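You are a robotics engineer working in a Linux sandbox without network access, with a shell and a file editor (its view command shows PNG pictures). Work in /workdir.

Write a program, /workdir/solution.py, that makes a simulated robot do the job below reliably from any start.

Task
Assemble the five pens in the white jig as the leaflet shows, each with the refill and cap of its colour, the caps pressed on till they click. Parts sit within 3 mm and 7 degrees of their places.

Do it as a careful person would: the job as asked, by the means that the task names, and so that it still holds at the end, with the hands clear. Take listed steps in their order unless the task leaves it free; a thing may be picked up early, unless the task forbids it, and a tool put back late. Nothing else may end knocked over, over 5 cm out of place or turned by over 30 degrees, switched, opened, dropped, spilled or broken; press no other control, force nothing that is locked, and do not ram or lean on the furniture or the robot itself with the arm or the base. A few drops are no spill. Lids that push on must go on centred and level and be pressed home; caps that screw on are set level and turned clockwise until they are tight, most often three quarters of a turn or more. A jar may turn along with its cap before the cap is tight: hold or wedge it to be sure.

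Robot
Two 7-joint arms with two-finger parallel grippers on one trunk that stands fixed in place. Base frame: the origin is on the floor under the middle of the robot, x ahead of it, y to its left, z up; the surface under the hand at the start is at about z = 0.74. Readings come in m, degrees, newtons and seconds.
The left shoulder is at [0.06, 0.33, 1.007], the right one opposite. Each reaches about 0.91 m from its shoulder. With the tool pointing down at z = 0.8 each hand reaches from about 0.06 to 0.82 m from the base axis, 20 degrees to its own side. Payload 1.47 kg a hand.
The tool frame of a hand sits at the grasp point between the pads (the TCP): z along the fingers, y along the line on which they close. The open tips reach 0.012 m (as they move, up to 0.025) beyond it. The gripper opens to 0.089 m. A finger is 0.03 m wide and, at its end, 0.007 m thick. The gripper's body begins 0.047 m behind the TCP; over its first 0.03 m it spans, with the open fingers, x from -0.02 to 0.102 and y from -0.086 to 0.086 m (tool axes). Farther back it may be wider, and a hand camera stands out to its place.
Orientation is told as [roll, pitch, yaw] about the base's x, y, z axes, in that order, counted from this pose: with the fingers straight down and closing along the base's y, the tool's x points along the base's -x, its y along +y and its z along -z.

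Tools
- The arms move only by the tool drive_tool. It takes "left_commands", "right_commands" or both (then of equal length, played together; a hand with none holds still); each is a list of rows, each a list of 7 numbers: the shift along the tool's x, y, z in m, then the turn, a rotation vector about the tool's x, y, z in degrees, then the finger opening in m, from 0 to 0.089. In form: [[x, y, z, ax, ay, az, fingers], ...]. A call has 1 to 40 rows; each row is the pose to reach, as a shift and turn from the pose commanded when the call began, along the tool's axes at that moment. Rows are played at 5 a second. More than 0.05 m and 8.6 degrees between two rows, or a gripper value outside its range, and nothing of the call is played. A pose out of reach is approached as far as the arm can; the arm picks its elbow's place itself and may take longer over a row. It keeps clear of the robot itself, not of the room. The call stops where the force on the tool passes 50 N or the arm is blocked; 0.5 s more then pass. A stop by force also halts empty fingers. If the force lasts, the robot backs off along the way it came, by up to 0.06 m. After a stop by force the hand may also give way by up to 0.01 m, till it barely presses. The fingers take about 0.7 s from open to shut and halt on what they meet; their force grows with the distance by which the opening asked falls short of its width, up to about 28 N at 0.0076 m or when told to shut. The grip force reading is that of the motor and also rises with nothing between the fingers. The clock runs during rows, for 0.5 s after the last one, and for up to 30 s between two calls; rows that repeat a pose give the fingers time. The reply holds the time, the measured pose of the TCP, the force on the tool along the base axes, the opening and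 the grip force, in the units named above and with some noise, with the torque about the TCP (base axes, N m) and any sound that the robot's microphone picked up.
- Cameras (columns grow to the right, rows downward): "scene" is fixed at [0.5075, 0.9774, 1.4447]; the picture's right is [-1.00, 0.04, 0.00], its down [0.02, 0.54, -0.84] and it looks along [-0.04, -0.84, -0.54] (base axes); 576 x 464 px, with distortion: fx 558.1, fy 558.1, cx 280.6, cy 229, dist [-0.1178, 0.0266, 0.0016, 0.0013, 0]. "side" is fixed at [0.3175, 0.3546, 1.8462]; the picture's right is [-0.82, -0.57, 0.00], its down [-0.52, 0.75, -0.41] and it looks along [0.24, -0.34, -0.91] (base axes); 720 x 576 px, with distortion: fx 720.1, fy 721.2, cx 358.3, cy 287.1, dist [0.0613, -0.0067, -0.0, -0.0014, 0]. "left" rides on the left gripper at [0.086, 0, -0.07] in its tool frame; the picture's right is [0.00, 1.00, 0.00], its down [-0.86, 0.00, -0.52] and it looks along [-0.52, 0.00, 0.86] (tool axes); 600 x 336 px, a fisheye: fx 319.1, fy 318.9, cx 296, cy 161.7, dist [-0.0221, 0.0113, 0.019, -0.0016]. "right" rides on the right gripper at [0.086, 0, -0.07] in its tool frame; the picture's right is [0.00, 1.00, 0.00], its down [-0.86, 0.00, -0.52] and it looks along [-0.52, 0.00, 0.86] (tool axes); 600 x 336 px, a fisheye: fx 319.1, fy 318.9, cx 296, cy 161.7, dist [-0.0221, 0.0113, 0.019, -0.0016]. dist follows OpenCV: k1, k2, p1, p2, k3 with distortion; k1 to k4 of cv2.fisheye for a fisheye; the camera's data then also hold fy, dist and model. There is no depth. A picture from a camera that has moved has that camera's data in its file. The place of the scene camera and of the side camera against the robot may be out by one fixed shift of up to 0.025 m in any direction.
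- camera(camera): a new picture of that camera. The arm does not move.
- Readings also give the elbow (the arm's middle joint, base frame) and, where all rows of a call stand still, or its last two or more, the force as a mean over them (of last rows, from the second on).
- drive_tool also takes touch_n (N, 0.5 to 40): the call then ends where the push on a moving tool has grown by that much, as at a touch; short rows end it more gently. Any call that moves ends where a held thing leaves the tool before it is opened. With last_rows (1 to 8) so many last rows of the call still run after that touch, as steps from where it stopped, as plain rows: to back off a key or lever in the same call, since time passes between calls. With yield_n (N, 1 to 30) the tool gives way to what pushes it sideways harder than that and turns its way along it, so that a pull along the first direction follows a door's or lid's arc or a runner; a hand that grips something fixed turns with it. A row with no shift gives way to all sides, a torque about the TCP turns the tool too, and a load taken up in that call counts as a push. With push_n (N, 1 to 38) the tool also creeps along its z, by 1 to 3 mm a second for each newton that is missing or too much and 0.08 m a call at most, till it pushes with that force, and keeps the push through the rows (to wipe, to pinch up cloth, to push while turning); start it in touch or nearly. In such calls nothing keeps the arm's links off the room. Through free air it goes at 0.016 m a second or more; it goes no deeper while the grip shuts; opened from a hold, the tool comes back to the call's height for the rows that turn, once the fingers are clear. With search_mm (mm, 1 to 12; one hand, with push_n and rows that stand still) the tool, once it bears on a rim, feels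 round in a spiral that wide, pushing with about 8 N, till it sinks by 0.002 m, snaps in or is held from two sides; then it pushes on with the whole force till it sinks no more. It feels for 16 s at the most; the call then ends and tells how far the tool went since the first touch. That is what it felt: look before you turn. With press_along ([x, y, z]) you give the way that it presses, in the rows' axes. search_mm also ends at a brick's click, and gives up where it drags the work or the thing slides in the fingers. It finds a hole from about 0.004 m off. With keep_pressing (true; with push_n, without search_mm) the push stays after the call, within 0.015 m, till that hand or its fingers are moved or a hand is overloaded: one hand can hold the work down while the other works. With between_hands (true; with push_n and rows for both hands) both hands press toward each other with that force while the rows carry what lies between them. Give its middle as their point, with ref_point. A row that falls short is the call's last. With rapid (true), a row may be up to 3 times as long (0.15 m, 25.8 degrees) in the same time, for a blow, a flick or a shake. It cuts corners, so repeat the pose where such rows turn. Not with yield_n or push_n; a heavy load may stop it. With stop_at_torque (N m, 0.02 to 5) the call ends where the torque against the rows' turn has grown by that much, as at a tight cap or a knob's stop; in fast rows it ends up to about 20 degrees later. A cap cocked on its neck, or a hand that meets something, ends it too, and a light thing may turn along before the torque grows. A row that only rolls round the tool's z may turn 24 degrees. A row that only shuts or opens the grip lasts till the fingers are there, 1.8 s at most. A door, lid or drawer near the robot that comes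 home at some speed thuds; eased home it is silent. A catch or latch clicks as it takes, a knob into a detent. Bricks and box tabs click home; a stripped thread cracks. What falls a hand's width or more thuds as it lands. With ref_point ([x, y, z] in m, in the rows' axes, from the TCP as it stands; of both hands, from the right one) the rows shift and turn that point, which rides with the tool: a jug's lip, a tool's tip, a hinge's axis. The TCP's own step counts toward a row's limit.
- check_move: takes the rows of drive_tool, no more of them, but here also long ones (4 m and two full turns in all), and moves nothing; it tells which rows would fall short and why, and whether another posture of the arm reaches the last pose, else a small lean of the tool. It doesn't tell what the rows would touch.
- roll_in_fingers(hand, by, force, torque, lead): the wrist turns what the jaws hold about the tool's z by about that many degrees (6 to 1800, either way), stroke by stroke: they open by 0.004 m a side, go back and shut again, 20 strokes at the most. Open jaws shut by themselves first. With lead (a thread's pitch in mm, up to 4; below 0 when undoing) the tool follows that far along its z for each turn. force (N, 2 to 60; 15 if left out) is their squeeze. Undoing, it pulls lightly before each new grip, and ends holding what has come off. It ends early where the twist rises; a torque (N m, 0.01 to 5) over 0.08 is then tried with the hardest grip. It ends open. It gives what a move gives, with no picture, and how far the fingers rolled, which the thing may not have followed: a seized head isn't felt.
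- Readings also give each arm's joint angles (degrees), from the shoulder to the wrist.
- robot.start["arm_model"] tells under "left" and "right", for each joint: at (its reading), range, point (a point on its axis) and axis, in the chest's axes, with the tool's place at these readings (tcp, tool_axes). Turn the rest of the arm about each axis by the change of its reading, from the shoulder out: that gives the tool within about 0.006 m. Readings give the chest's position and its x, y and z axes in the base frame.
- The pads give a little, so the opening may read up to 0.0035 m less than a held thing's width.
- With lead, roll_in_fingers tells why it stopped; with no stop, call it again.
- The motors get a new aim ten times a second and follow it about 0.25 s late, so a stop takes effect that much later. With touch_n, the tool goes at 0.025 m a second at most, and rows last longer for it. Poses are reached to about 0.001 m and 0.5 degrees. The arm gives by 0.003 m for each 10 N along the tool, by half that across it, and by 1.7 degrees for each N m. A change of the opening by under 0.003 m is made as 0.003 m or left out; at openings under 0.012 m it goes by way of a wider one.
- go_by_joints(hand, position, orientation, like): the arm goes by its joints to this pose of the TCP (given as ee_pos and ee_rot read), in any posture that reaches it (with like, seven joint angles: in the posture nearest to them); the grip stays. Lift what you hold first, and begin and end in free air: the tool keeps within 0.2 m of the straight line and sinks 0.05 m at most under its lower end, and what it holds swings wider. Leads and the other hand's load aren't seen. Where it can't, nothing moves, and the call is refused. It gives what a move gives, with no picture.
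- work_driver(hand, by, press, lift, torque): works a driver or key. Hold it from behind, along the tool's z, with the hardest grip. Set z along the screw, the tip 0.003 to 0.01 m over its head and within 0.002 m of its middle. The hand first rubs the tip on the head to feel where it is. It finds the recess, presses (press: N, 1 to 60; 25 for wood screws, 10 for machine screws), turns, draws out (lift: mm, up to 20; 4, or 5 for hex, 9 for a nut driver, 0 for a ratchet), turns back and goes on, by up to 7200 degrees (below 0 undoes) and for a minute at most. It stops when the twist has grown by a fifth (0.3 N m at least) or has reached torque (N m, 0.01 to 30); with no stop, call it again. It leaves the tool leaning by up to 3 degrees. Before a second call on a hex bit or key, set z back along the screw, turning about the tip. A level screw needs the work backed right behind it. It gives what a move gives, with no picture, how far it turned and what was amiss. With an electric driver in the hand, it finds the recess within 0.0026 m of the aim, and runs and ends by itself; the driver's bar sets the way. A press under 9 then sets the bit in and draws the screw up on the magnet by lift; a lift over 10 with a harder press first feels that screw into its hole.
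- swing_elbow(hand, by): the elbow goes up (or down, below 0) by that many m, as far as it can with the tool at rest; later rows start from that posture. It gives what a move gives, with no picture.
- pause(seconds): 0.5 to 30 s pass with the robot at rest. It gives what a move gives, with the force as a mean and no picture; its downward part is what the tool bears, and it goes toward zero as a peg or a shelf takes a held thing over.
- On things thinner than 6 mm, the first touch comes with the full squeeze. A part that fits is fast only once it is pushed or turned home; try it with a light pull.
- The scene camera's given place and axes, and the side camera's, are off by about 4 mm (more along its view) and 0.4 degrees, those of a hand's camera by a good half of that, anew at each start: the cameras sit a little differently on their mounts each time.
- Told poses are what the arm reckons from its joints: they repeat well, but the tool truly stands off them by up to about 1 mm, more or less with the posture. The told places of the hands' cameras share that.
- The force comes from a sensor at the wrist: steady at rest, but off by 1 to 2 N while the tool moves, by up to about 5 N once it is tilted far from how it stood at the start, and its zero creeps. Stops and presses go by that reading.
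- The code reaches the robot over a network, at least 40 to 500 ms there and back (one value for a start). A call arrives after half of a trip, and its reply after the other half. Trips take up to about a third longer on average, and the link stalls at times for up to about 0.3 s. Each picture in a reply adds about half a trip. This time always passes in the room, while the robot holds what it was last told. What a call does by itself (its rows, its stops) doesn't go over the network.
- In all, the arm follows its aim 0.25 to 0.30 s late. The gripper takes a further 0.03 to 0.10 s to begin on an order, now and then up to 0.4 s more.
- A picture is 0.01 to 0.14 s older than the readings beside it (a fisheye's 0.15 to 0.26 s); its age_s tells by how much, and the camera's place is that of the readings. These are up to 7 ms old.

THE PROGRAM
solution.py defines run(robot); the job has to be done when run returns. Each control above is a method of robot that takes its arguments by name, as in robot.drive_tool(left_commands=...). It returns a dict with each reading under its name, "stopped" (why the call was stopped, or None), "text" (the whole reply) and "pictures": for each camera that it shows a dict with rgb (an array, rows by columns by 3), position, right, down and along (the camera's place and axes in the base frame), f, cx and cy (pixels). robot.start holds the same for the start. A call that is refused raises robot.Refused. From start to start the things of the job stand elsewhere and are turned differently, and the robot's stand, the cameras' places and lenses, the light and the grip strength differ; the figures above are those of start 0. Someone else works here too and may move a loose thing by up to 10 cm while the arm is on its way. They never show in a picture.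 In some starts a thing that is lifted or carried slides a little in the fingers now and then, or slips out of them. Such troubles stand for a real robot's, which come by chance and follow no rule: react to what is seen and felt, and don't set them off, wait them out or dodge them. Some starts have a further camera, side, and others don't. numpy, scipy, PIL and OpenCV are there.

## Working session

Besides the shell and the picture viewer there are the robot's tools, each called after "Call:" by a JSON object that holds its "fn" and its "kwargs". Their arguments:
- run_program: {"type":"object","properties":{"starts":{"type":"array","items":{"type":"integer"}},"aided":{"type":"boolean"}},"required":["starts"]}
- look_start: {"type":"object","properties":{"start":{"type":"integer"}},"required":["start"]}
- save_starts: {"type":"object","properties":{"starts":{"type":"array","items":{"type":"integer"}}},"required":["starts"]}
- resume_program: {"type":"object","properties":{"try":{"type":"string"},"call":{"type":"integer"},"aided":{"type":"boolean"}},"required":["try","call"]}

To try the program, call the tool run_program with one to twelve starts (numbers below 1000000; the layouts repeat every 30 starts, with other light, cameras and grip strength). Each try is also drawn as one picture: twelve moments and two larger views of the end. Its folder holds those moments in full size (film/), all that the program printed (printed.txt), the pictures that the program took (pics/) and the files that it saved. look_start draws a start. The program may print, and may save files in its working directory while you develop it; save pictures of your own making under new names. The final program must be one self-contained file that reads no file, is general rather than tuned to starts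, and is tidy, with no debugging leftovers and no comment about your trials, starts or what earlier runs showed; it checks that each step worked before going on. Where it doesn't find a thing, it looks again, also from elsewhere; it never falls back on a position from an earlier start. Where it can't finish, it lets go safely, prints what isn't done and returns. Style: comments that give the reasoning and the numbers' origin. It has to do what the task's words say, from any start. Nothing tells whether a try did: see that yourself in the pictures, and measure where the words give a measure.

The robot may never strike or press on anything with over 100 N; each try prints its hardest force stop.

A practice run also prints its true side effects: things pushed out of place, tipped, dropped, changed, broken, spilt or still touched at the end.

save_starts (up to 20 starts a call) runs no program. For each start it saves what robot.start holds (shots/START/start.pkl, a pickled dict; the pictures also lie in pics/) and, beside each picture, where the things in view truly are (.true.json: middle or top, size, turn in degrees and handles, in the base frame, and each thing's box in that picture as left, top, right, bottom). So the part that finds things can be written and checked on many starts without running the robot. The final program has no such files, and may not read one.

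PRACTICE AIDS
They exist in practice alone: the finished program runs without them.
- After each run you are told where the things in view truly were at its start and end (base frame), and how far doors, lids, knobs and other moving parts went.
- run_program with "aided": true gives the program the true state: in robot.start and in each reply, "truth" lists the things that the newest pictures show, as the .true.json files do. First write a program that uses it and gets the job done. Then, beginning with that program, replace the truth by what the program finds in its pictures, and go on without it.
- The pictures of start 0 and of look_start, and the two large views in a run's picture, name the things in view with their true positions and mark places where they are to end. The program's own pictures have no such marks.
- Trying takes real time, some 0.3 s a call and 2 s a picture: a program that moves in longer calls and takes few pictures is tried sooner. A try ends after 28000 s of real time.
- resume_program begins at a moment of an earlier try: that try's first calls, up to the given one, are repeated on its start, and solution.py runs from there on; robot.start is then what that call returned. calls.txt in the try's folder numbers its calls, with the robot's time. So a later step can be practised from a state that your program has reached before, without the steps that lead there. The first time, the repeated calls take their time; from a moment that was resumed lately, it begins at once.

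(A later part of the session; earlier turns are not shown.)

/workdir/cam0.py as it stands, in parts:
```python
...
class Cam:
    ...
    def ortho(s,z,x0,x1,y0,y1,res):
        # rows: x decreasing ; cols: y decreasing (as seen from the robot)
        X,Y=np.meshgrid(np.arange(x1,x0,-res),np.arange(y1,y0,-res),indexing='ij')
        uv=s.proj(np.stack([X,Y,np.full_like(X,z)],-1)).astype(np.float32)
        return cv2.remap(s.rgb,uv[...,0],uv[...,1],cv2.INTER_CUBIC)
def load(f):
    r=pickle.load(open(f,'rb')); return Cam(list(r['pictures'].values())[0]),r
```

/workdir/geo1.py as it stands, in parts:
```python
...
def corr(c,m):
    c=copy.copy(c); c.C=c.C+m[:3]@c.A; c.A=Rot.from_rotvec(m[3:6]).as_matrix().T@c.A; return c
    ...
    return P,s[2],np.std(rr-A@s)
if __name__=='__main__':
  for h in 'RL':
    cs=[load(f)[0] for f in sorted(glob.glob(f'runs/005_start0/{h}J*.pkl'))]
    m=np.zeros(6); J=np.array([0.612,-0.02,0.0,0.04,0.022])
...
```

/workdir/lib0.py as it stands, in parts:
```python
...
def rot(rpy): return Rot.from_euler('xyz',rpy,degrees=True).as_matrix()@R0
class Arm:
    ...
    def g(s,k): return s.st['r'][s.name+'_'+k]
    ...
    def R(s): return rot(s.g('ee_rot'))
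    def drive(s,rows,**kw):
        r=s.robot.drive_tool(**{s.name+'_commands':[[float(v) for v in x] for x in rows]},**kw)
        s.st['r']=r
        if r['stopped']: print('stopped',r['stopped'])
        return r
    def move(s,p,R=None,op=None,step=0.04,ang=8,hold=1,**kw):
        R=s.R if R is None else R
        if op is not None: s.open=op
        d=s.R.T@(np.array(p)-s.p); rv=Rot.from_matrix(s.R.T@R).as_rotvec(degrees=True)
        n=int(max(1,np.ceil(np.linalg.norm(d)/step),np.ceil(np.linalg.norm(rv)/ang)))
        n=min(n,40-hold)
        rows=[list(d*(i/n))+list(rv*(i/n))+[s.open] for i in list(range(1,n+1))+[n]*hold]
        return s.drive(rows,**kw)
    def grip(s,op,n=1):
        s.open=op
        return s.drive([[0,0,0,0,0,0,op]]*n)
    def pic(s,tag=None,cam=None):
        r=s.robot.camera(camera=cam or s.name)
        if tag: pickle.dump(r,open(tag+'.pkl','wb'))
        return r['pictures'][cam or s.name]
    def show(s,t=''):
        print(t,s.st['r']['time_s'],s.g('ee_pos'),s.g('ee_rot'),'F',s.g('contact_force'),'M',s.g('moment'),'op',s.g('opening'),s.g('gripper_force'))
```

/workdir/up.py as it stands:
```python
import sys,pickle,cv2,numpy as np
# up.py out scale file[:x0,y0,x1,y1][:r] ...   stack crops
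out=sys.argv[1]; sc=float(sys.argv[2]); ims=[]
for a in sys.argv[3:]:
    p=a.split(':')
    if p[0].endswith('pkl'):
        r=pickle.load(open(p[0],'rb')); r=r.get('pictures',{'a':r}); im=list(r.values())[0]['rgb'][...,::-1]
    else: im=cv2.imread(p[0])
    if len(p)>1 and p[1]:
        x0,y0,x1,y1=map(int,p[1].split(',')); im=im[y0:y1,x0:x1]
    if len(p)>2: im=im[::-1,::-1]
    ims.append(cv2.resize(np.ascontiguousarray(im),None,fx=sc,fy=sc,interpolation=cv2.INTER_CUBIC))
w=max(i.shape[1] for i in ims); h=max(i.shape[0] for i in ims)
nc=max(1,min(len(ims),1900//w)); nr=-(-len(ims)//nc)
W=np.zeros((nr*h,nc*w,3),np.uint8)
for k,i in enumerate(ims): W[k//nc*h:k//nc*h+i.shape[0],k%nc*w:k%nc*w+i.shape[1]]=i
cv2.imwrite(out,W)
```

```bash
cd /workdir; cat > geo2.py <<'EOF'
from geo1 import *
mL=np.load('tmp/mL.npy'); mR=np.load('tmp/mR.npy')
F='runs/005_start0/'
def grid(o,x0,x1,y0,y1,res,step=0.01):
    o=np.clip(o.astype(float)*1.8,0,255).astype(np.uint8).copy()
    for x in np.arange(np.ceil(x0/step)*step,x1,step):
        r=int(round((x1-x)/res)); cv2.line(o,(0,r),(12,r),(255,255,0)); cv2.putText(o,'%.0f'%(x*1000),(14,r+4),0,0.35,(255,255,0))
    for y in np.arange(np.ceil(y0/step)*step,y1,step):
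        r=int(round((y1-y)/res)); cv2.line(o,(r,0),(r,12),(255,255,0)); cv2.putText(o,'%.0f'%(y*1000),(r-10,24),0,0.35,(255,255,0))
    return o
if __name__=='__main__':
    ims=[]
    for f,z in (('RR03',0.772),('RR05',0.772),('RR03',0.754),('RR05',0.754)):
        c=corr(load(F+f+'.pkl')[0],mR); a=(0.47,0.70,-0.285,-0.17,0.00025)
        ims.append(grid(c.ortho(z,*a),*a))
    cv2.imwrite('tmp/a.png',np.hstack(ims)[...,::-1])
    ims=[]
    for f,z in (('LR03',0.832),('LR03',0.78),('LR06',0.78)):
        c=corr(load(F+f+'.pkl')[0],mL); a=(0.51,0.75,0.165,0.32,0.00025)
        ims.append(grid(c.ortho(z,*a),*a))
    cv2.imwrite('tmp/b.png',np.hstack(ims)[...,::-1])
EOF
python3 geo2.py
```

```text
(no output)
```

View /workdir/tmp/a.png

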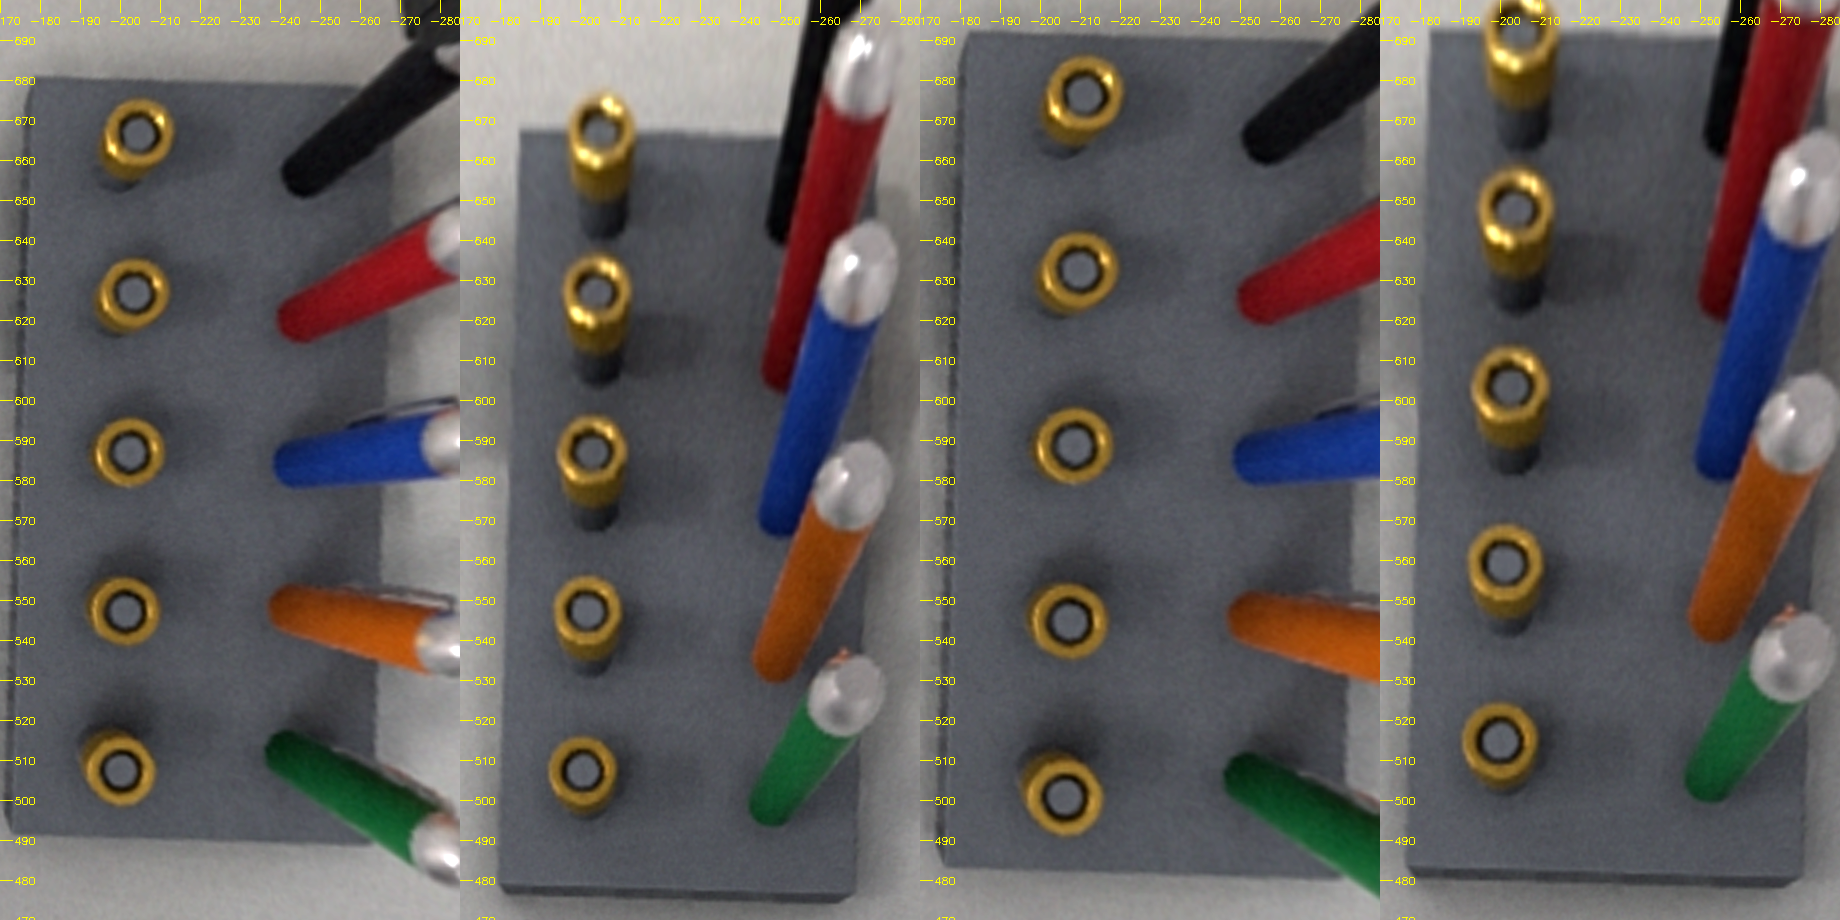

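View /workdir/tmp/b.png

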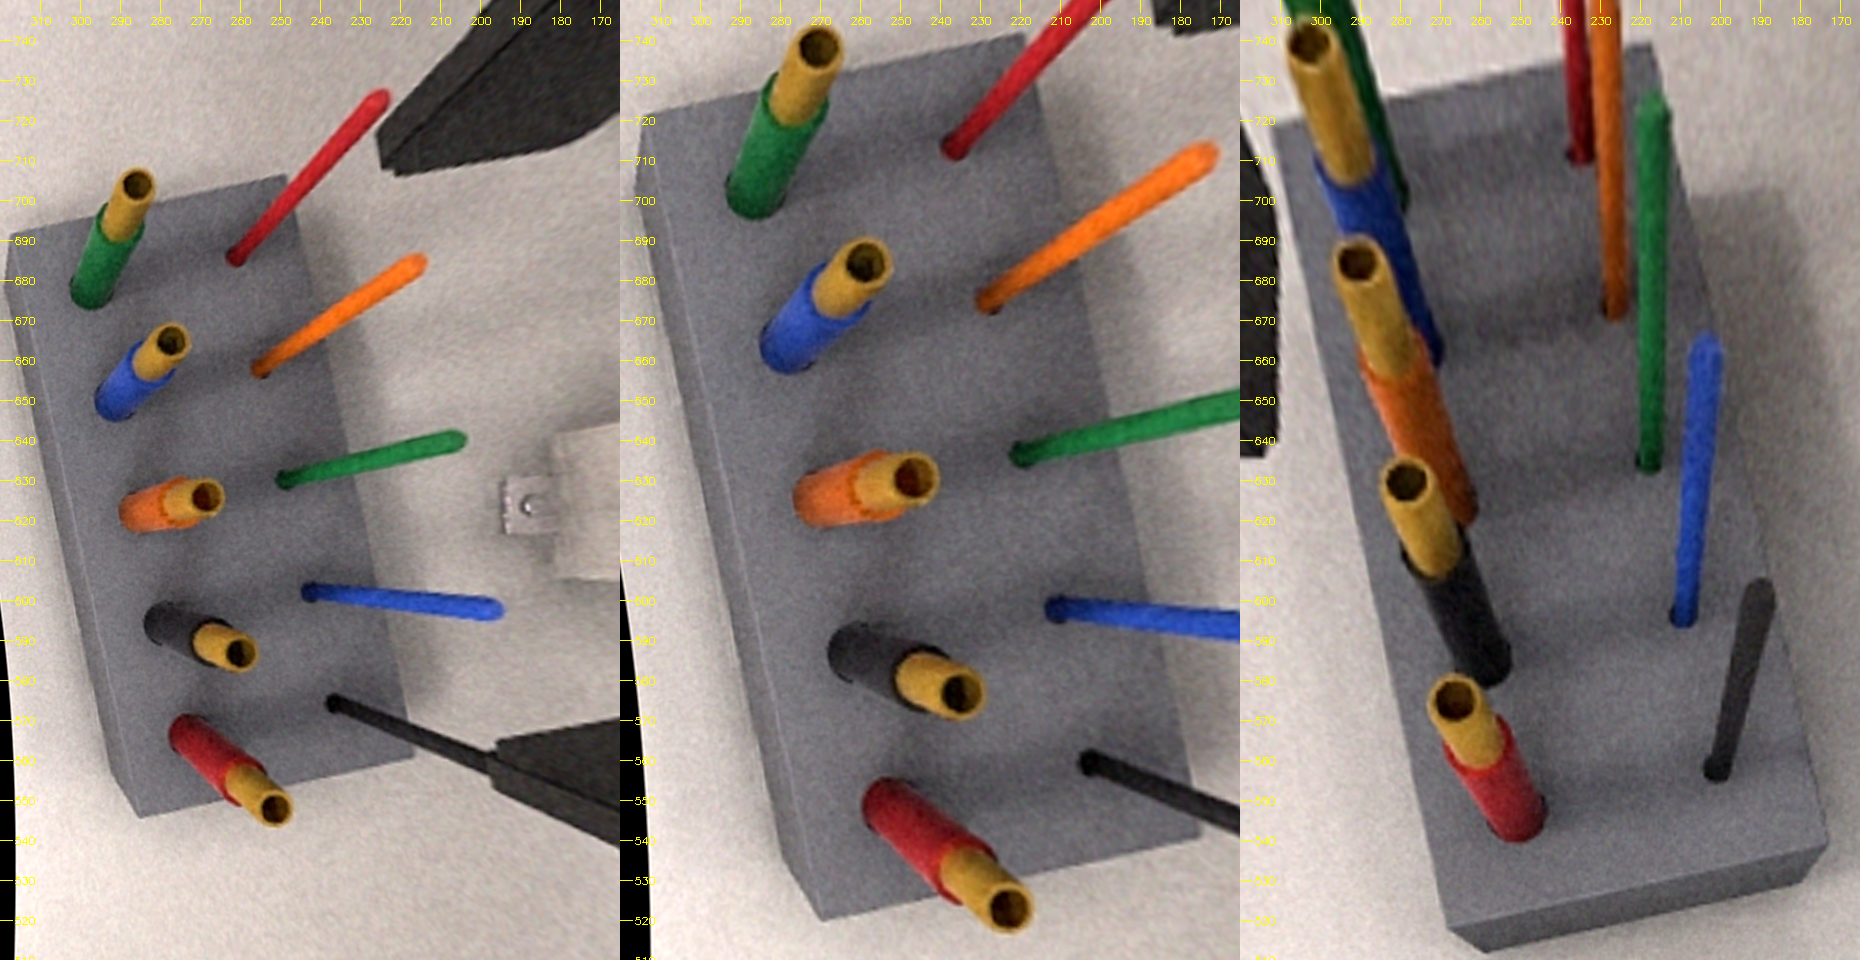

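```bash
cd /workdir; cat > reach.py <<'EOF'
from cam0 import *
import json,glob
def find_jig(c):
    res=0.002; x0,x1,y0,y1=0.35,0.85,-0.3,0.35
    o=c.ortho(0.79,x0,x1,y0,y1,res).astype(np.float32).min(2)
    s=cv2.GaussianBlur(o,(0,0),1.2); bg=cv2.morphologyEx(s,cv2.MORPH_CLOSE,cv2.getStructuringElement(cv2.MORPH_ELLIPSE,(11,11)))
    d=(bg-s)
    best=None
    T=[]
    for k in range(-2,3):
        for dx in (0,12):
            T.append(np.roll(d,(-dx,-k*20),(0,1)))
    T=np.sort(np.array(T),0); sc=T[:7].mean(0)
    i=np.unravel_index(sc.argmax(),sc.shape)
    return sc.max(),x1-i[0]*res,y1-i[1]*res
out={}
for s in range(30):
    d=pickle.load(open(f'shots/{s}/start.pkl','rb'))
    r=[find_jig(Cam(d['pictures'][n])) for n in ('right','left')]
    b=max(r)
    th={}
    for f in glob.glob(f'shots/{s}/pics/*.true.json'):
        for t in json.load(open(f))['things']: th[(t['name'],tuple(t['centre']))]=t
    P=lambda n:np.array([k[1] for k in th if k[0]==n])[:,:2]
    H=np.array([[b[1],b[2]+0.04*k] for k in range(-2,3)])
    SL=np.array([.06,.33]);SR=np.array([.06,-.33]); D=lambda p,S:np.linalg.norm(p-S,axis=1)
    print(s,np.round(b,3),'L hole %.3f R hole %.3f  bar %.3f ref %.3f ring %.3f'%(D(H,SL).max(),D(H,SR).max(),D(P('pen barrel'),SL).max(),D(P('pen refill'),SL).max(),D(P('centre ring'),SR).max()))
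    out[s]=b[1:]
pickle.dump(out,open('tmp/jigs.pkl','wb'))
EOF
python3 reach.py
```

```text
0 [ 7.9633e+01  6.3600e-01 -6.2000e-02] L hole 0.745 R hole 0.673  bar 0.646 ref 0.664 ring 0.621
1 [9.684e+01 6.380e-01 8.000e-02] L hole 0.666 R hole 0.758  bar 0.614 ref 0.621 ring 0.707
2 [1.04708e+02 5.86000e-01 2.80000e-02] L hole 0.650 R hole 0.684  bar 0.660 ref 0.656 ring 0.554
3 [ 1.03307e+02  5.90000e-01 -2.20000e-02] L hole 0.684 R hole 0.657  bar 0.554 ref 0.580 ring 0.523
4 [68.448  0.638 -0.07 ] L hole 0.751 R hole 0.671  bar 0.653 ref 0.666 ring 0.625
5 [ 1.10211e+02  5.38000e-01 -2.00000e-02] L hole 0.643 R hole 0.617  bar 0.636 ref 0.640 ring 0.622
6 [ 1.21608e+02  5.38000e-01 -1.80000e-02] L hole 0.642 R hole 0.618  bar 0.598 ref 0.607 ring 0.569
7 [72.204  0.636 -0.126] L hole 0.787 R hole 0.642  bar 0.628 ref 0.658 ring 0.644
8 [ 1.11738e+02  5.42000e-01 -7.40000e-02] L hole 0.683 R hole 0.588  bar 0.574 ref 0.582 ring 0.551
9 [1.41996e+02 5.36000e-01 3.40000e-02] L hole 0.607 R hole 0.651  bar 0.557 ref 0.565 ring 0.616
10 [1.04992e+02 5.32000e-01 2.20000e-02] L hole 0.611 R hole 0.640  bar 0.564 ref 0.545 ring 0.484
11 [1.10724e+02 5.36000e-01 8.00000e-02] L hole 0.579 R hole 0.683  bar 0.597 ref 0.595 ring 0.554
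12 [96.291  0.54  -0.122] L hole 0.717 R hole 0.560  bar 0.655 ref 0.656 ring 0.485
13 [8.0798e+01 6.3600e-01 3.2000e-02] L hole 0.689 R hole 0.726  bar 0.742 ref 0.749 ring 0.689
14 [1.15186e+02 5.40000e-01 7.80000e-02] L hole 0.584 R hole 0.685  bar 0.575 ref 0.580 ring 0.593
15 [ 1.05069e+02  5.86000e-01 -7.00000e-02] L hole 0.712 R hole 0.626  bar 0.626 ref 0.658 ring 0.603
16 [ 8.4071e+01  6.3600e-01 -2.0000e-02] L hole 0.719 R hole 0.696  bar 0.585 ref 0.594 ring 0.651
17 [ 7.7588e+01  6.8800e-01 -1.8000e-02] L hole 0.760 R hole 0.740  bar 0.717 ref 0.734 ring 0.627
18 [9.7934e+01 5.3400e-01 2.8000e-02] L hole 0.609 R hole 0.645  bar 0.478 ref 0.481 ring 0.583
19 [ 1.01444e+02  6.32000e-01 -6.80000e-02] L hole 0.745 R hole 0.666  bar 0.737 ref 0.732 ring 0.633
20 [ 9.0129e+01  6.3800e-01 -7.0000e-02] L hole 0.751 R hole 0.671  bar 0.751 ref 0.763 ring 0.643
21 [ 1.17671e+02  5.38000e-01 -7.20000e-02] L hole 0.679 R hole 0.585  bar 0.556 ref 0.582 ring 0.514
22 [9.418e+01 5.380e-01 3.000e-02] L hole 0.611 R hole 0.650  bar 0.496 ref 0.491 ring 0.600
23 [1.08109e+02 5.38000e-01 2.80000e-02] L hole 0.612 R hole 0.648  bar 0.483 ref 0.498 ring 0.606
24 [1.18911e+02 5.36000e-01 2.80000e-02] L hole 0.610 R hole 0.647  bar 0.601 ref 0.593 ring 0.599
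25 [ 1.00524e+02  5.40000e-01 -2.40000e-02] L hole 0.647 R hole 0.616  bar 0.484 ref 0.471 ring 0.592
26 [ 1.18085e+02  6.32000e-01 -7.20000e-02] L hole 0.748 R hole 0.664  bar 0.668 ref 0.678 ring 0.642
27 [ 8.7548e+01  6.9200e-01 -1.8000e-02] L hole 0.763 R hole 0.744  bar 0.650 ref 0.679 ring 0.724
28 [ 1.26835e+02  6.86000e-01 -7.40000e-02] L hole 0.791 R hole 0.710  bar 0.667 ref 0.699 ring 0.703
29 [ 9.3461e+01  5.3600e-01 -7.2000e-02] L hole 0.677 R hole 0.584  bar 0.622 ref 0.608 ring 0.473
```

```bash
cd /workdir; cat lib0.py > solution.py; cat >> solution.py <<'EOF'
def run(robot):
    st={'r':robot.start}
    L=Arm(robot,'left',st); R=Arm(robot,'right',st)
    def go(A,p,Rm,**k):
        A.move(p,Rm,hold=2,**k)
    def fine(A,p,Rm):
        A.move(p,Rm,hold=2)
        if np.linalg.norm(A.p-p)>0.0003: A.move(p,Rm,hold=2)
    R.move([0.36,-0.38,1.08],rot([0,0,-20]))
    Y=rot([0,0,-78]); YJ=rot([0,0,-60])
    bar={1:(0.5482,0.2515),-1:(0.587,0.260),0:(0.704,0.2858),2:(0.665,0.277)}
    ref={-1:(0.5595,0.1995),2:(0.5985,0.208),0:(0.6375,0.2165),1:(0.716,0.234)}
    hole=lambda k:(0.6368,-0.0198+0.04*k)
    go(L,[0.55,0.25,1.0],Y,op=0.026)
    for k,p in bar.items():
        go(L,[*p,0.88],Y); fine(L,[*p,0.828],Y); L.grip(0.0)
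        go(L,[*p,0.94],Y,step=0.02); go(L,[*hole(k),0.94],YJ); fine(L,[*hole(k),0.88],YJ); L.pic(f'bh{k}')
        L.move([*hole(k),0.82],YJ,touch_n=6,step=0.004); L.show('barrel in')
        L.grip(0.026); L.pic(f'bi{k}'); go(L,[*hole(k),0.94],YJ); go(L,[0.6,0.25,0.94],Y)
    for k,p in ref.items():
        go(L,[*p,0.9],Y,op=0.02); fine(L,[*p,0.857],Y); L.grip(0.0)
        go(L,[*p,0.975],Y,step=0.02); go(L,[*hole(k),0.975],YJ); fine(L,[*hole(k),0.955],YJ); L.pic(f'rh{k}')
        L.move([*hole(k),0.85],YJ,touch_n=4,step=0.004); L.show('refill in')
        L.grip(0.02); go(L,[*hole(k),0.90],YJ); L.pic(f'ri{k}'); go(L,[0.6,0.25,0.94],Y)
    go(L,[0.36,0.45,1.08],rot([0,0,-30]))
EOF
```

```text
(no output)
```

Call:
{"fn": "run_program", "kwargs": {"starts": [0], "aided": true}}

```text
start 0: the program ran to its end; ended at 197 s after 115 calls; force stops 0; side effects: none; picture: runs/006_start0/film.png
truly, at the start (base frame, m): pen barrel middle [0.666, 0.277, 0.789], turned -78.0 degrees; pen refill middle [0.599, 0.208, 0.795], turned -78.0 degrees; centre ring middle [0.508, -0.201, 0.768], turned -92.0 degrees; pen barrel middle [0.549, 0.251, 0.789], turned -78.0 degrees; pen refill middle [0.717, 0.234, 0.795], turned -78.0 degrees; centre ring middle [0.548, -0.202, 0.768], turned -92.0 degrees; pen barrel middle [0.705, 0.286, 0.789], turned -78.0 degrees; pen refill middle [0.638, 0.217, 0.795], turned -78.0 degrees; centre ring middle [0.588, -0.203, 0.768], turned -92.0 degrees; pen barrel middle [0.588, 0.26, 0.789], turned -78.0 degrees; pen refill middle [0.56, 0.199, 0.795], turned -78.0 degrees; centre ring middle [0.628, -0.205, 0.768], turned -92.0 degrees; pen barrel middle [0.627, 0.269, 0.789], turned -78.0 degrees;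 pen refill middle [0.678, 0.226, 0.795], turned -78.0 degrees; centre ring middle [0.668, -0.206, 0.768], turned -92.0 degrees; pen cap middle [0.588, -0.255, 0.784], turned -92.0 degrees
truly, at the end (base frame, m): pen barrel middle [0.638, 0.06, 0.789], turned -60.0 degrees; pen refill middle [0.638, 0.06, 0.813], turned -60.0 degrees; centre ring middle [0.508, -0.201, 0.768], turned -92.0 degrees; pen barrel middle [0.638, 0.02, 0.789], turned -60.0 degrees; pen refill middle [0.638, 0.02, 0.813], turned -60.0 degrees; centre ring middle [0.548, -0.202, 0.768], turned -92.0 degrees; pen barrel middle [0.638, -0.02, 0.789], turned -61.0 degrees; pen refill middle [0.638, -0.02, 0.813], turned -77.0 degrees; centre ring middle [0.588, -0.203, 0.768], turned -92.0 degrees; pen barrel middle [0.638, -0.06, 0.789], turned -45.0 degrees; pen refill middle [0.638, -0.06, 0.813], turned -59.0 degrees; centre ring middle [0.628, -0.205, 0.768], turned -92.0 degrees; pen barrel middle [0.627, 0.269, 0.789], turned -78.0 degrees; pen refill middle [0.678, 0.226, 0.795], turned -78.0 degrees; centre ring middle [0.668, -0.206, 0.768], turned -92.0 degrees; pen cap middle [0.588, -0.255, 0.784], turned -92.0 degrees
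stopped stopped in row 16 (left hand): the force on the tool changed by as much as was asked; the commanded pose now lies on the row's line, as far along as the tool got
barrel in 23.2 [0.6373, 0.0197, 0.828] [0.3, -0.1, -59.9] F [-0.6, 0.0, 0.5] M [0.02, -0.05, 0.0] op 0.0139 28.1
stopped stopped in row 17 (left hand): the force on the tool changed by as much as was asked; the commanded pose now lies on the row's line, as far along as the tool got
barrel in 46.5 [0.6375, -0.0599, 0.8282] [0.0, 0.0, -60.3] F [0.0, -0.1, 0.6] M [0.03, -0.02, -0.01] op 0.0136 27.9
stopped stopped in row 16 (left hand): the force on the tool changed by as much as was asked; the commanded pose now lies on the row's line, as far along as the tool got
barrel in 70.6 [0.637, -0.0199, 0.8272] [0.2, -0.3, -60.1] F [-0.2, -0.3, 0.5] M [0.09, -0.01, -0.01] op 0.0139 27.9
stopped stopped in row 17 (left hand): the force on the tool changed by as much as was asked; the commanded pose now lies on the row's line, as far along as the tool got
barrel in 93.8 [0.6378, 0.0592, 0.8281] [0.1, -0.3, -60.1] F [-0.3, -0.1, 0.9] M [0.05, -0.03, 0.0] op 0.0139 27.8
stopped stopped in row 24 (left hand): the force on the tool changed by as much as was asked; the commanded pose now lies on the row's line, as far along as the tool got
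refill in 118.3 [0.6375, -0.06, 0.8744] [0.1, -0.2, -59.9] F [0.4, -0.4, 0.7] M [0.05, 0.01, 0.0] op 0.0055 27.0
stopped stopped in row 24 (left hand): the force on the tool changed by as much as was asked; the commanded pose now lies on the row's line, as far along as the tool got
refill in 141.8 [0.6378, 0.0601, 0.8746] [-0.1, -0.1, -60.2] F [0.0, -0.3, 0.3] M [-0.04, -0.05, 0.0] op 0.0055 27.1
stopped stopped in row 23 (left hand): the force on the tool changed by as much as was asked; the commanded pose now lies on the row's line, as far along as the tool got
refill in 164.9 [0.6376, -0.0195, 0.8743] [0.3, -0.1, -60.0] F [0.7, -0.5, 0.7] M [0.03, 0.05, -0.01] op 0.0055 26.8
stopped stopped in row 23 (left hand): the force on the tool changed by as much as was asked; the commanded pose now lies on the row's line, as far along as the tool got
refill in 189.2 [0.6371, 0.0199, 0.8755] [0.0, 0.0, -60.2] F [0.5, -0.8, 0.6] M [0.07, -0.03, -0.01] op 0.0055 26.4
```

```bash
cd /workdir; cat lib0.py > solution.py; cat >> solution.py <<'EOF'
def run(robot):
    st={'r':robot.start}
    L=Arm(robot,'left',st); R=Arm(robot,'right',st)
    def go(A,p,Rm,**k):
        A.move(p,Rm,hold=2,**k)
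    def fine(A,p,Rm):
        A.move(p,Rm,hold=2)
        for i in range(2):
            if np.linalg.norm(A.p-p)>0.0002: A.move(p,Rm,hold=2)
    Y=rot([0,0,-2]); YJ=rot([0,0,0])
    ring=[(0.5075,-0.2005),(0.5473,-0.2013),(0.587,-0.2022),(0.6265,-0.2033)]
    hole=lambda k:np.array((0.6372,-0.02+0.04*k))
    go(R,[0.51,-0.2,0.95],Y,op=0.028)
    for k,p,off in zip((-1,0,1,2),ring,((0,0),(0.0008,0),(0,0.0015),(0.0025,0))):
        go(R,[*p,0.84],Y); R.pic(f'g0{k}'); fine(R,[*p,0.790],Y); R.pic(f'g1{k}'); R.grip(0.0); R.show('ring held')
        go(R,[*p,0.92],Y,step=0.02); R.pic(f'g2{k}')
        h=hole(k)+off
        go(R,[*h,0.92],YJ); fine(R,[*h,0.868],YJ); R.pic(f'g3{k}'); R.show('hover')
        R.move([*h,0.835],YJ,touch_n=3,step=0.002); R.show('ring down')
        if R.p[2]>0.845:
            R.pic(f'g4{k}')
            r=R.drive([[0,0,0,0,0,0,0]]*2,push_n=6,search_mm=4); R.show('search'); print({a:b for a,b in r.items() if not a.startswith(('left','right','chest','text','truth'))})
        R.pic(f'g5{k}')
        R.grip(0.028); go(R,[*h,0.92],YJ); R.pic(f'g6{k}'); go(R,[0.55,-0.2,0.92],Y)
EOF
```

```text
(no output)
```

Call:
{"fn": "resume_program", "kwargs": {"try": "006_start0", "call": 115, "aided": true}}

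```text
start 0: the program ran to its end; ended at 317 s after 83 calls; force stops 0; side effects: none; picture: runs/007_start0/film.png
truly, at the start (base frame, m): pen barrel middle [0.666, 0.277, 0.789], turned -78.0 degrees; pen refill middle [0.599, 0.208, 0.795], turned -78.0 degrees; centre ring middle [0.508, -0.201, 0.768], turned -92.0 degrees; pen barrel middle [0.549, 0.251, 0.789], turned -78.0 degrees; pen refill middle [0.717, 0.234, 0.795], turned -78.0 degrees; centre ring middle [0.548, -0.202, 0.768], turned -92.0 degrees; pen barrel middle [0.705, 0.286, 0.789], turned -78.0 degrees; pen refill middle [0.638, 0.217, 0.795], turned -78.0 degrees; centre ring middle [0.588, -0.203, 0.768], turned -92.0 degrees; pen barrel middle [0.588, 0.26, 0.789], turned -78.0 degrees; pen refill middle [0.56, 0.199, 0.795], turned -78.0 degrees; centre ring middle [0.628, -0.205, 0.768], turned -92.0 degrees; pen barrel middle [0.627, 0.269, 0.789], turned -78.0 degrees; pen refill middle [0.678, 0.226, 0.795], turned -78.0 degrees; centre ring middle [0.668, -0.206, 0.768], turned -92.0 degrees; pen cap middle [0.588, -0.255, 0.784], turned -92.0 degrees
truly, at the end (base frame, m): pen barrel middle [0.638, 0.059, 0.789], turned -45.0 degrees; pen refill middle [0.638, 0.058, 0.813], turned -49.0 degrees; centre ring middle [0.638, -0.06, 0.82], turned -89.0 degrees; pen barrel middle [0.638, 0.02, 0.789], turned -59.0 degrees; pen refill middle [0.638, 0.02, 0.813], turned -59.0 degrees; centre ring middle [0.638, -0.02, 0.82], turned -90.0 degrees; pen barrel middle [0.638, -0.02, 0.789], turned -60.0 degrees; pen refill middle [0.638, -0.02, 0.813], turned -76.0 degrees; centre ring middle [0.638, 0.02, 0.82], turned -89.0 degrees; pen barrel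 middle [0.638, -0.06, 0.789], turned -45.0 degrees; pen refill middle [0.638, -0.06, 0.813], turned -59.0 degrees; centre ring middle [0.638, 0.058, 0.82], turned -96.0 degrees; pen barrel middle [0.627, 0.269, 0.789], turned -78.0 degrees; pen refill middle [0.678, 0.226, 0.795], turned -78.0 degrees; centre ring middle [0.668, -0.206, 0.768], turned -92.0 degrees; pen cap middle [0.588, -0.255, 0.784], turned -92.0 degrees
[0.1, -0.2, 0.1] F [0.1, 0.1, 0.2] M [-0.02, 0.01, 0.0] op 0.0168 28.3
stopped stopped in row 16 (right hand): the force on the tool changed by as much as was asked; the commanded pose now lies on the row's line, as far along as the tool got
ring down 220.6 [0.6375, -0.0604, 0.8415] [0.1, 0.3, 0.1] F [-0.1, -0.1, 0.8] M [0.01, -0.01, -0.01] op 0.0168 28.4
ring held 233.7 [0.5471, -0.2008, 0.7899] [0.1, -0.2, -2.2] F [-0.1, 0.1, 0.2] M [-0.02, -0.01, -0.01] op 0.0168 27.5
hover 243.0 [0.6379, -0.0201, 0.8687] [-0.2, 0.2, -0.2] F [0.0, 0.4, 0.1] M [-0.05, 0.0, 0.0] op 0.0168 28.1
stopped stopped in row 16 (right hand): the force on the tool changed by as much as was asked; the commanded pose now lies on the row's line, as far along as the tool got
ring down 247.1 [0.6383, -0.02, 0.8417] [-0.2, 0.2, -0.2] F [-0.1, 0.2, 1.0] M [-0.03, 0.0, 0.0] op 0.0168 28.1
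ring held 260.0 [0.5869, -0.2023, 0.7892] [-0.1, -0.1, -2.1] F [0.2, 0.1, 0.2] M [-0.02, 0.02, 0.0] op 0.0168 28.1
hover 269.3 [0.6376, 0.0214, 0.8677] [-0.1, 0.2, 0.3] F [0.4, 0.3, 0.3] M [-0.04, 0.06, 0.0] op 0.0168 28.1
stopped stopped in row 16 (right hand): the force on the tool changed by as much as was asked; the commanded pose now lies on the row's line, as far along as the tool got
ring down 273.5 [0.6368, 0.0213, 0.8412] [0.4, -0.3, 0.3] F [0.2, 0.1, 1.3] M [-0.04, 0.04, 0.01] op 0.0168 27.7
ring held 286.7 [0.6267, -0.2034, 0.79] [-0.1, 0.3, -1.6] F [0.2, 0.2, 0.7] M [-0.03, 0.05, 0.0] op 0.0168 28.0
hover 296.2 [0.6392, 0.0596, 0.8682] [-0.3, 0.0, -0.3] F [0.2, 0.2, 0.1] M [-0.03, 0.02, -0.01] op 0.0168 27.6
stopped stopped in row 8 (right hand): the force on the tool changed by as much as was asked; the commanded pose now lies on the row's line, as far along as the tool got
ring down 298.7 [0.6394, 0.0602, 0.8577] [-0.3, 0.0, -0.3] F [0.3, 0.2, 0.7] M [-0.04, 0.05, 0.0] op 0.0168 27.9
stopped stopped in row 2 (right hand): it sank and bears again, or is held from two sides; the commanded pose is now the measured one
search 311.2 [0.6374, 0.057, 0.8523] [0.3, -0.4, 0.1] F [0.4, 1.2, 0.9] M [0.02, 0.06, 0.0] op 0.0168 27.7
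{'stopped': 'stopped in row 2 (right hand): it sank and bears again, or is held from two sides; the commanded pose is now the measured one', 'time_s': 311.2, 'the right tool went since the first touch': [-0.003, -0.0035, -0.0054], 'stopped in row 2 (right hand)': 'it sank and bears again, or is held from two sides; the commanded pose is now the measured one', 'pictures': {}}
```

```bash
cd /workdir; F=runs/007_start0; C=200,100,400,336; python3 up.py tmp/a.png 2.3 $F/g00.pkl:$C $F/g10.pkl:$C $F/g20.pkl:$C $F/g30.pkl:$C $F/g50.pkl:$C $F/g60.pkl:$C $F/g32.pkl:$C $F/g42.pkl:$C $F/g52.pkl:$C $F/g62.pkl:$C runs/006_start0/bh0.pkl:$C runs/006_start0/rh0.pkl:$C
```

```text
(no output)
```

View /workdir/tmp/a.png

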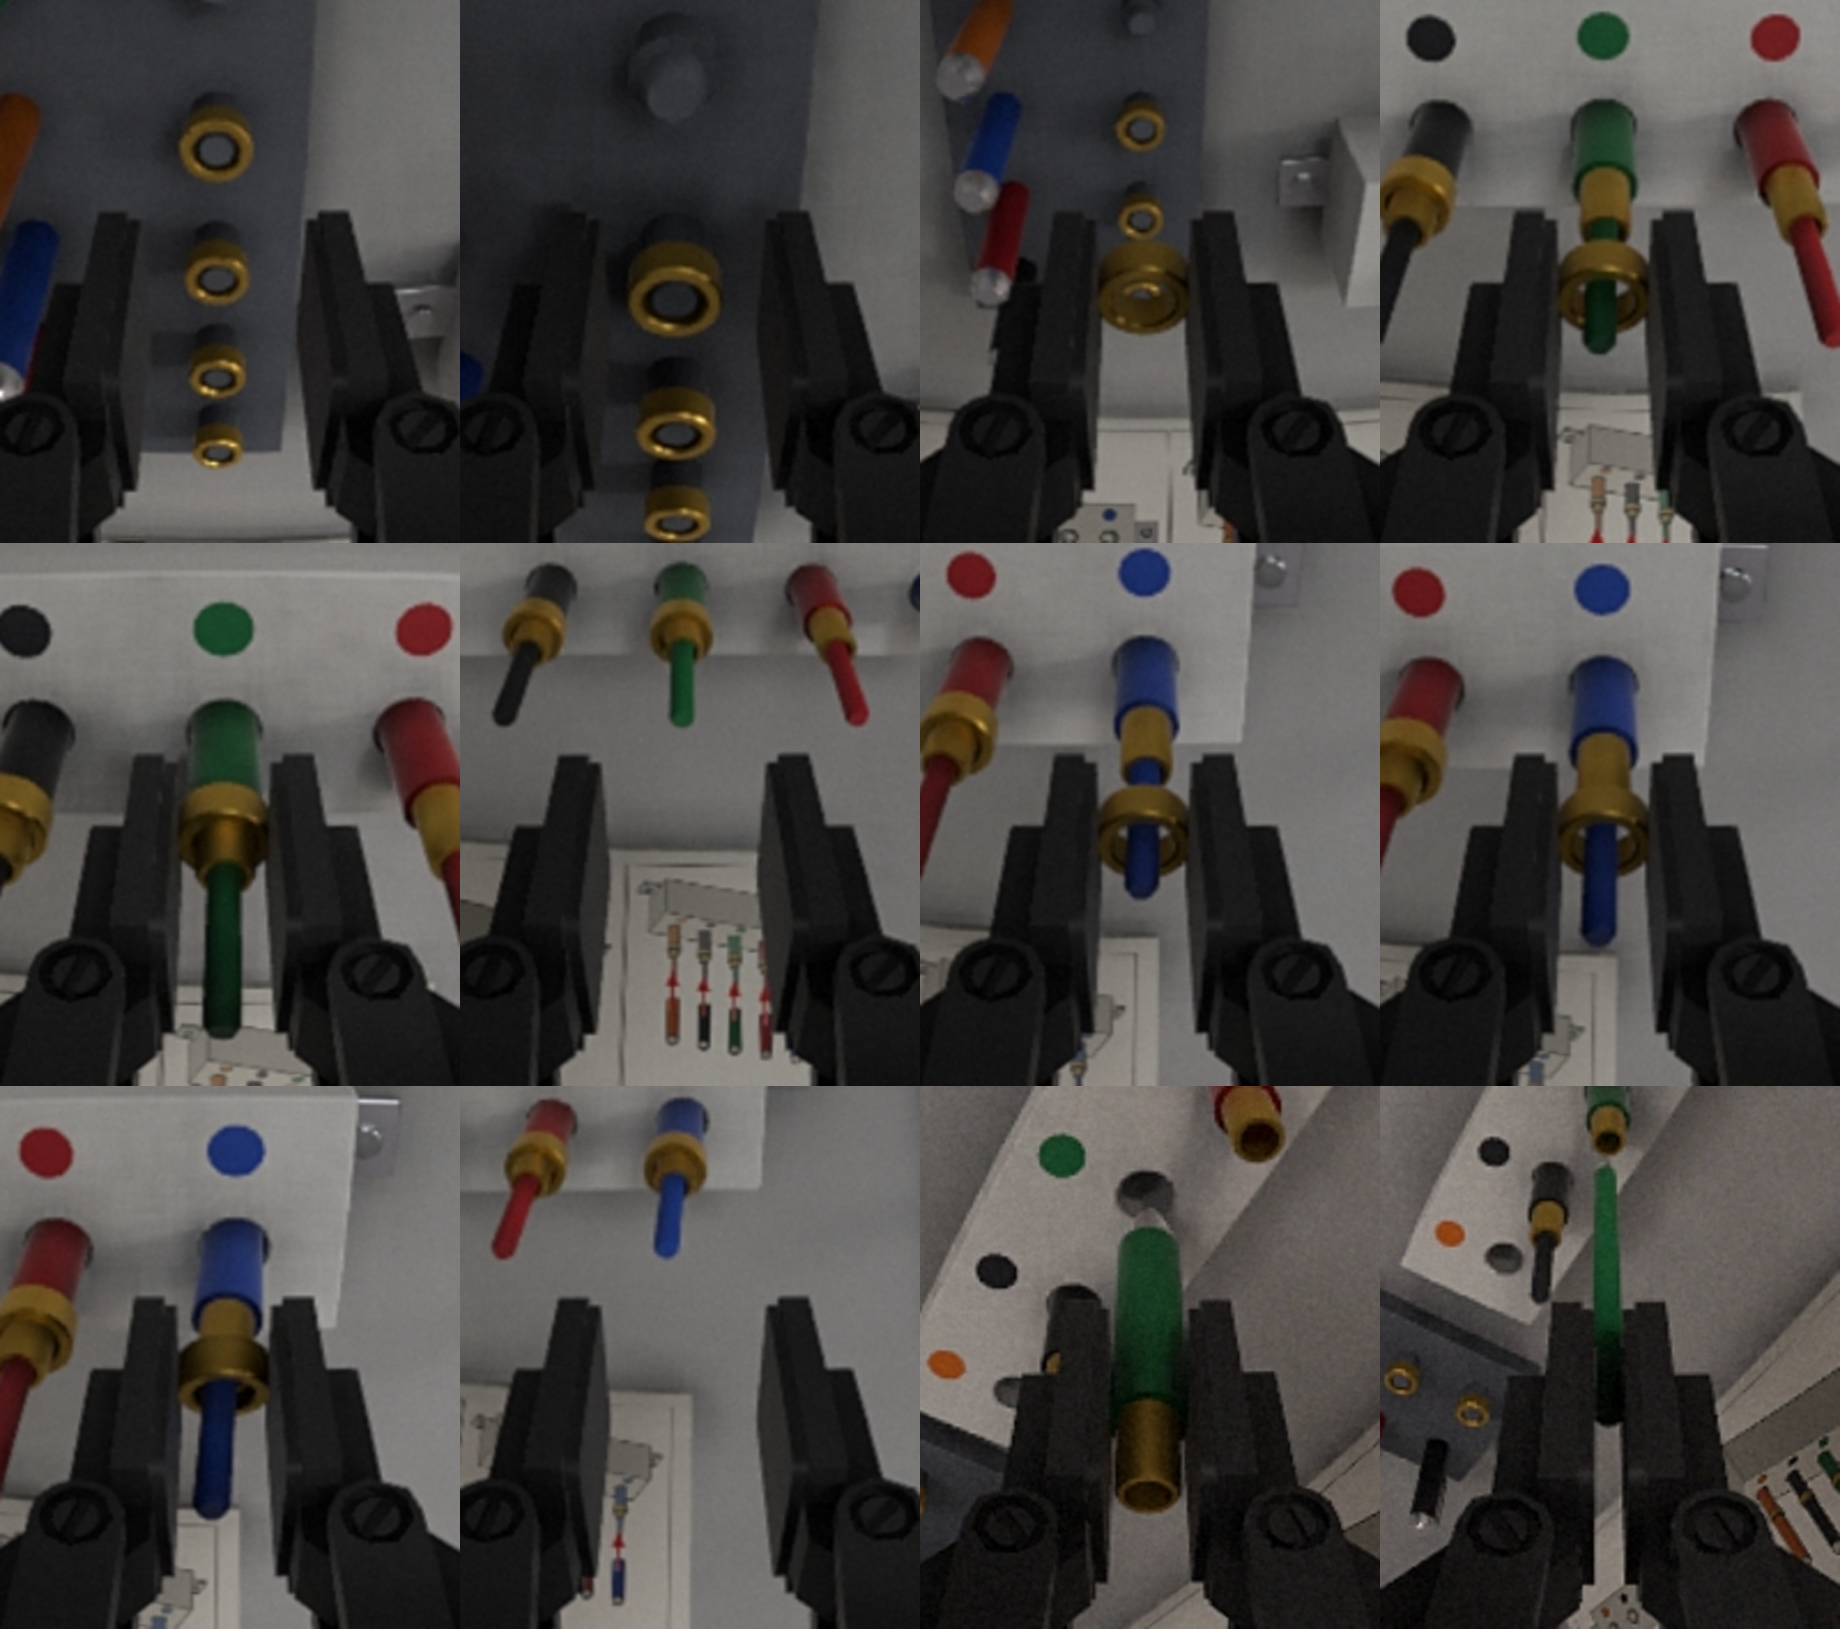

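```bash
cd /workdir; cat lib0.py > solution.py; cat >> solution.py <<'EOF'
def run(robot):
    st={'r':robot.start}
    L=Arm(robot,'left',st); R=Arm(robot,'right',st)
    def go(A,p,Rm,**k):
        A.move(p,Rm,hold=2,**k)
    def fine(A,p,Rm):
        A.move(p,Rm,hold=2)
        for i in range(2):
            if np.linalg.norm(A.p-p)>0.0002: A.move(p,Rm,hold=2)
    def extra(r): print({a:b for a,b in r.items() if not a.startswith(('left','right','chest','text','truth','pictures','stopped'))})
    Y=rot([0,0,-2]); YJ=rot([0,0,0])
    cap={0:(0.506,-0.2525),2:(0.5855,-0.2543),1:(0.625,-0.2553),-1:(0.665,-0.2565)}
    hole=lambda k:np.array((0.6372,-0.02+0.04*k))
    go(R,[0.51,-0.25,0.95],Y,op=0.028)
    for k,off in zip((0,1,-1,2),((0,0),(0.001,0),(0,0.002),(0,-0.0015))):
        p=cap[k]
        go(R,[*p,0.87],Y); R.pic(f'c0{k}'); fine(R,[*p,0.812],Y); R.pic(f'c1{k}'); R.grip(0.0); R.show('cap held')
        go(R,[*p,0.96],Y,step=0.02); R.pic(f'c2{k}')
        h=hole(k)+off
        go(R,[*h,0.96],YJ); fine(R,[*h,0.925],YJ); R.pic(f'c3{k}'); R.show('hover')
        r=R.move([*h,0.875],YJ,touch_n=3,step=0.002); R.show('cap down'); extra(r)
        R.pic(f'c4{k}')
        for i in range(6):
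            r=R.drive([[0,0,0.002,0,0,0,0]]*3); R.show('push'); extra(r)
            if R.g('contact_force')[2]>22: break
        R.pic(f'c5{k}')
        R.drive([[0,0,-0.005,0,0,0,0]]*3); R.show('back')
        R.grip(0.028); go(R,[*h,0.96],YJ); R.pic(f'c6{k}'); go(R,[0.55,-0.25,0.96],Y)
EOF
```

```text
(no output)
```

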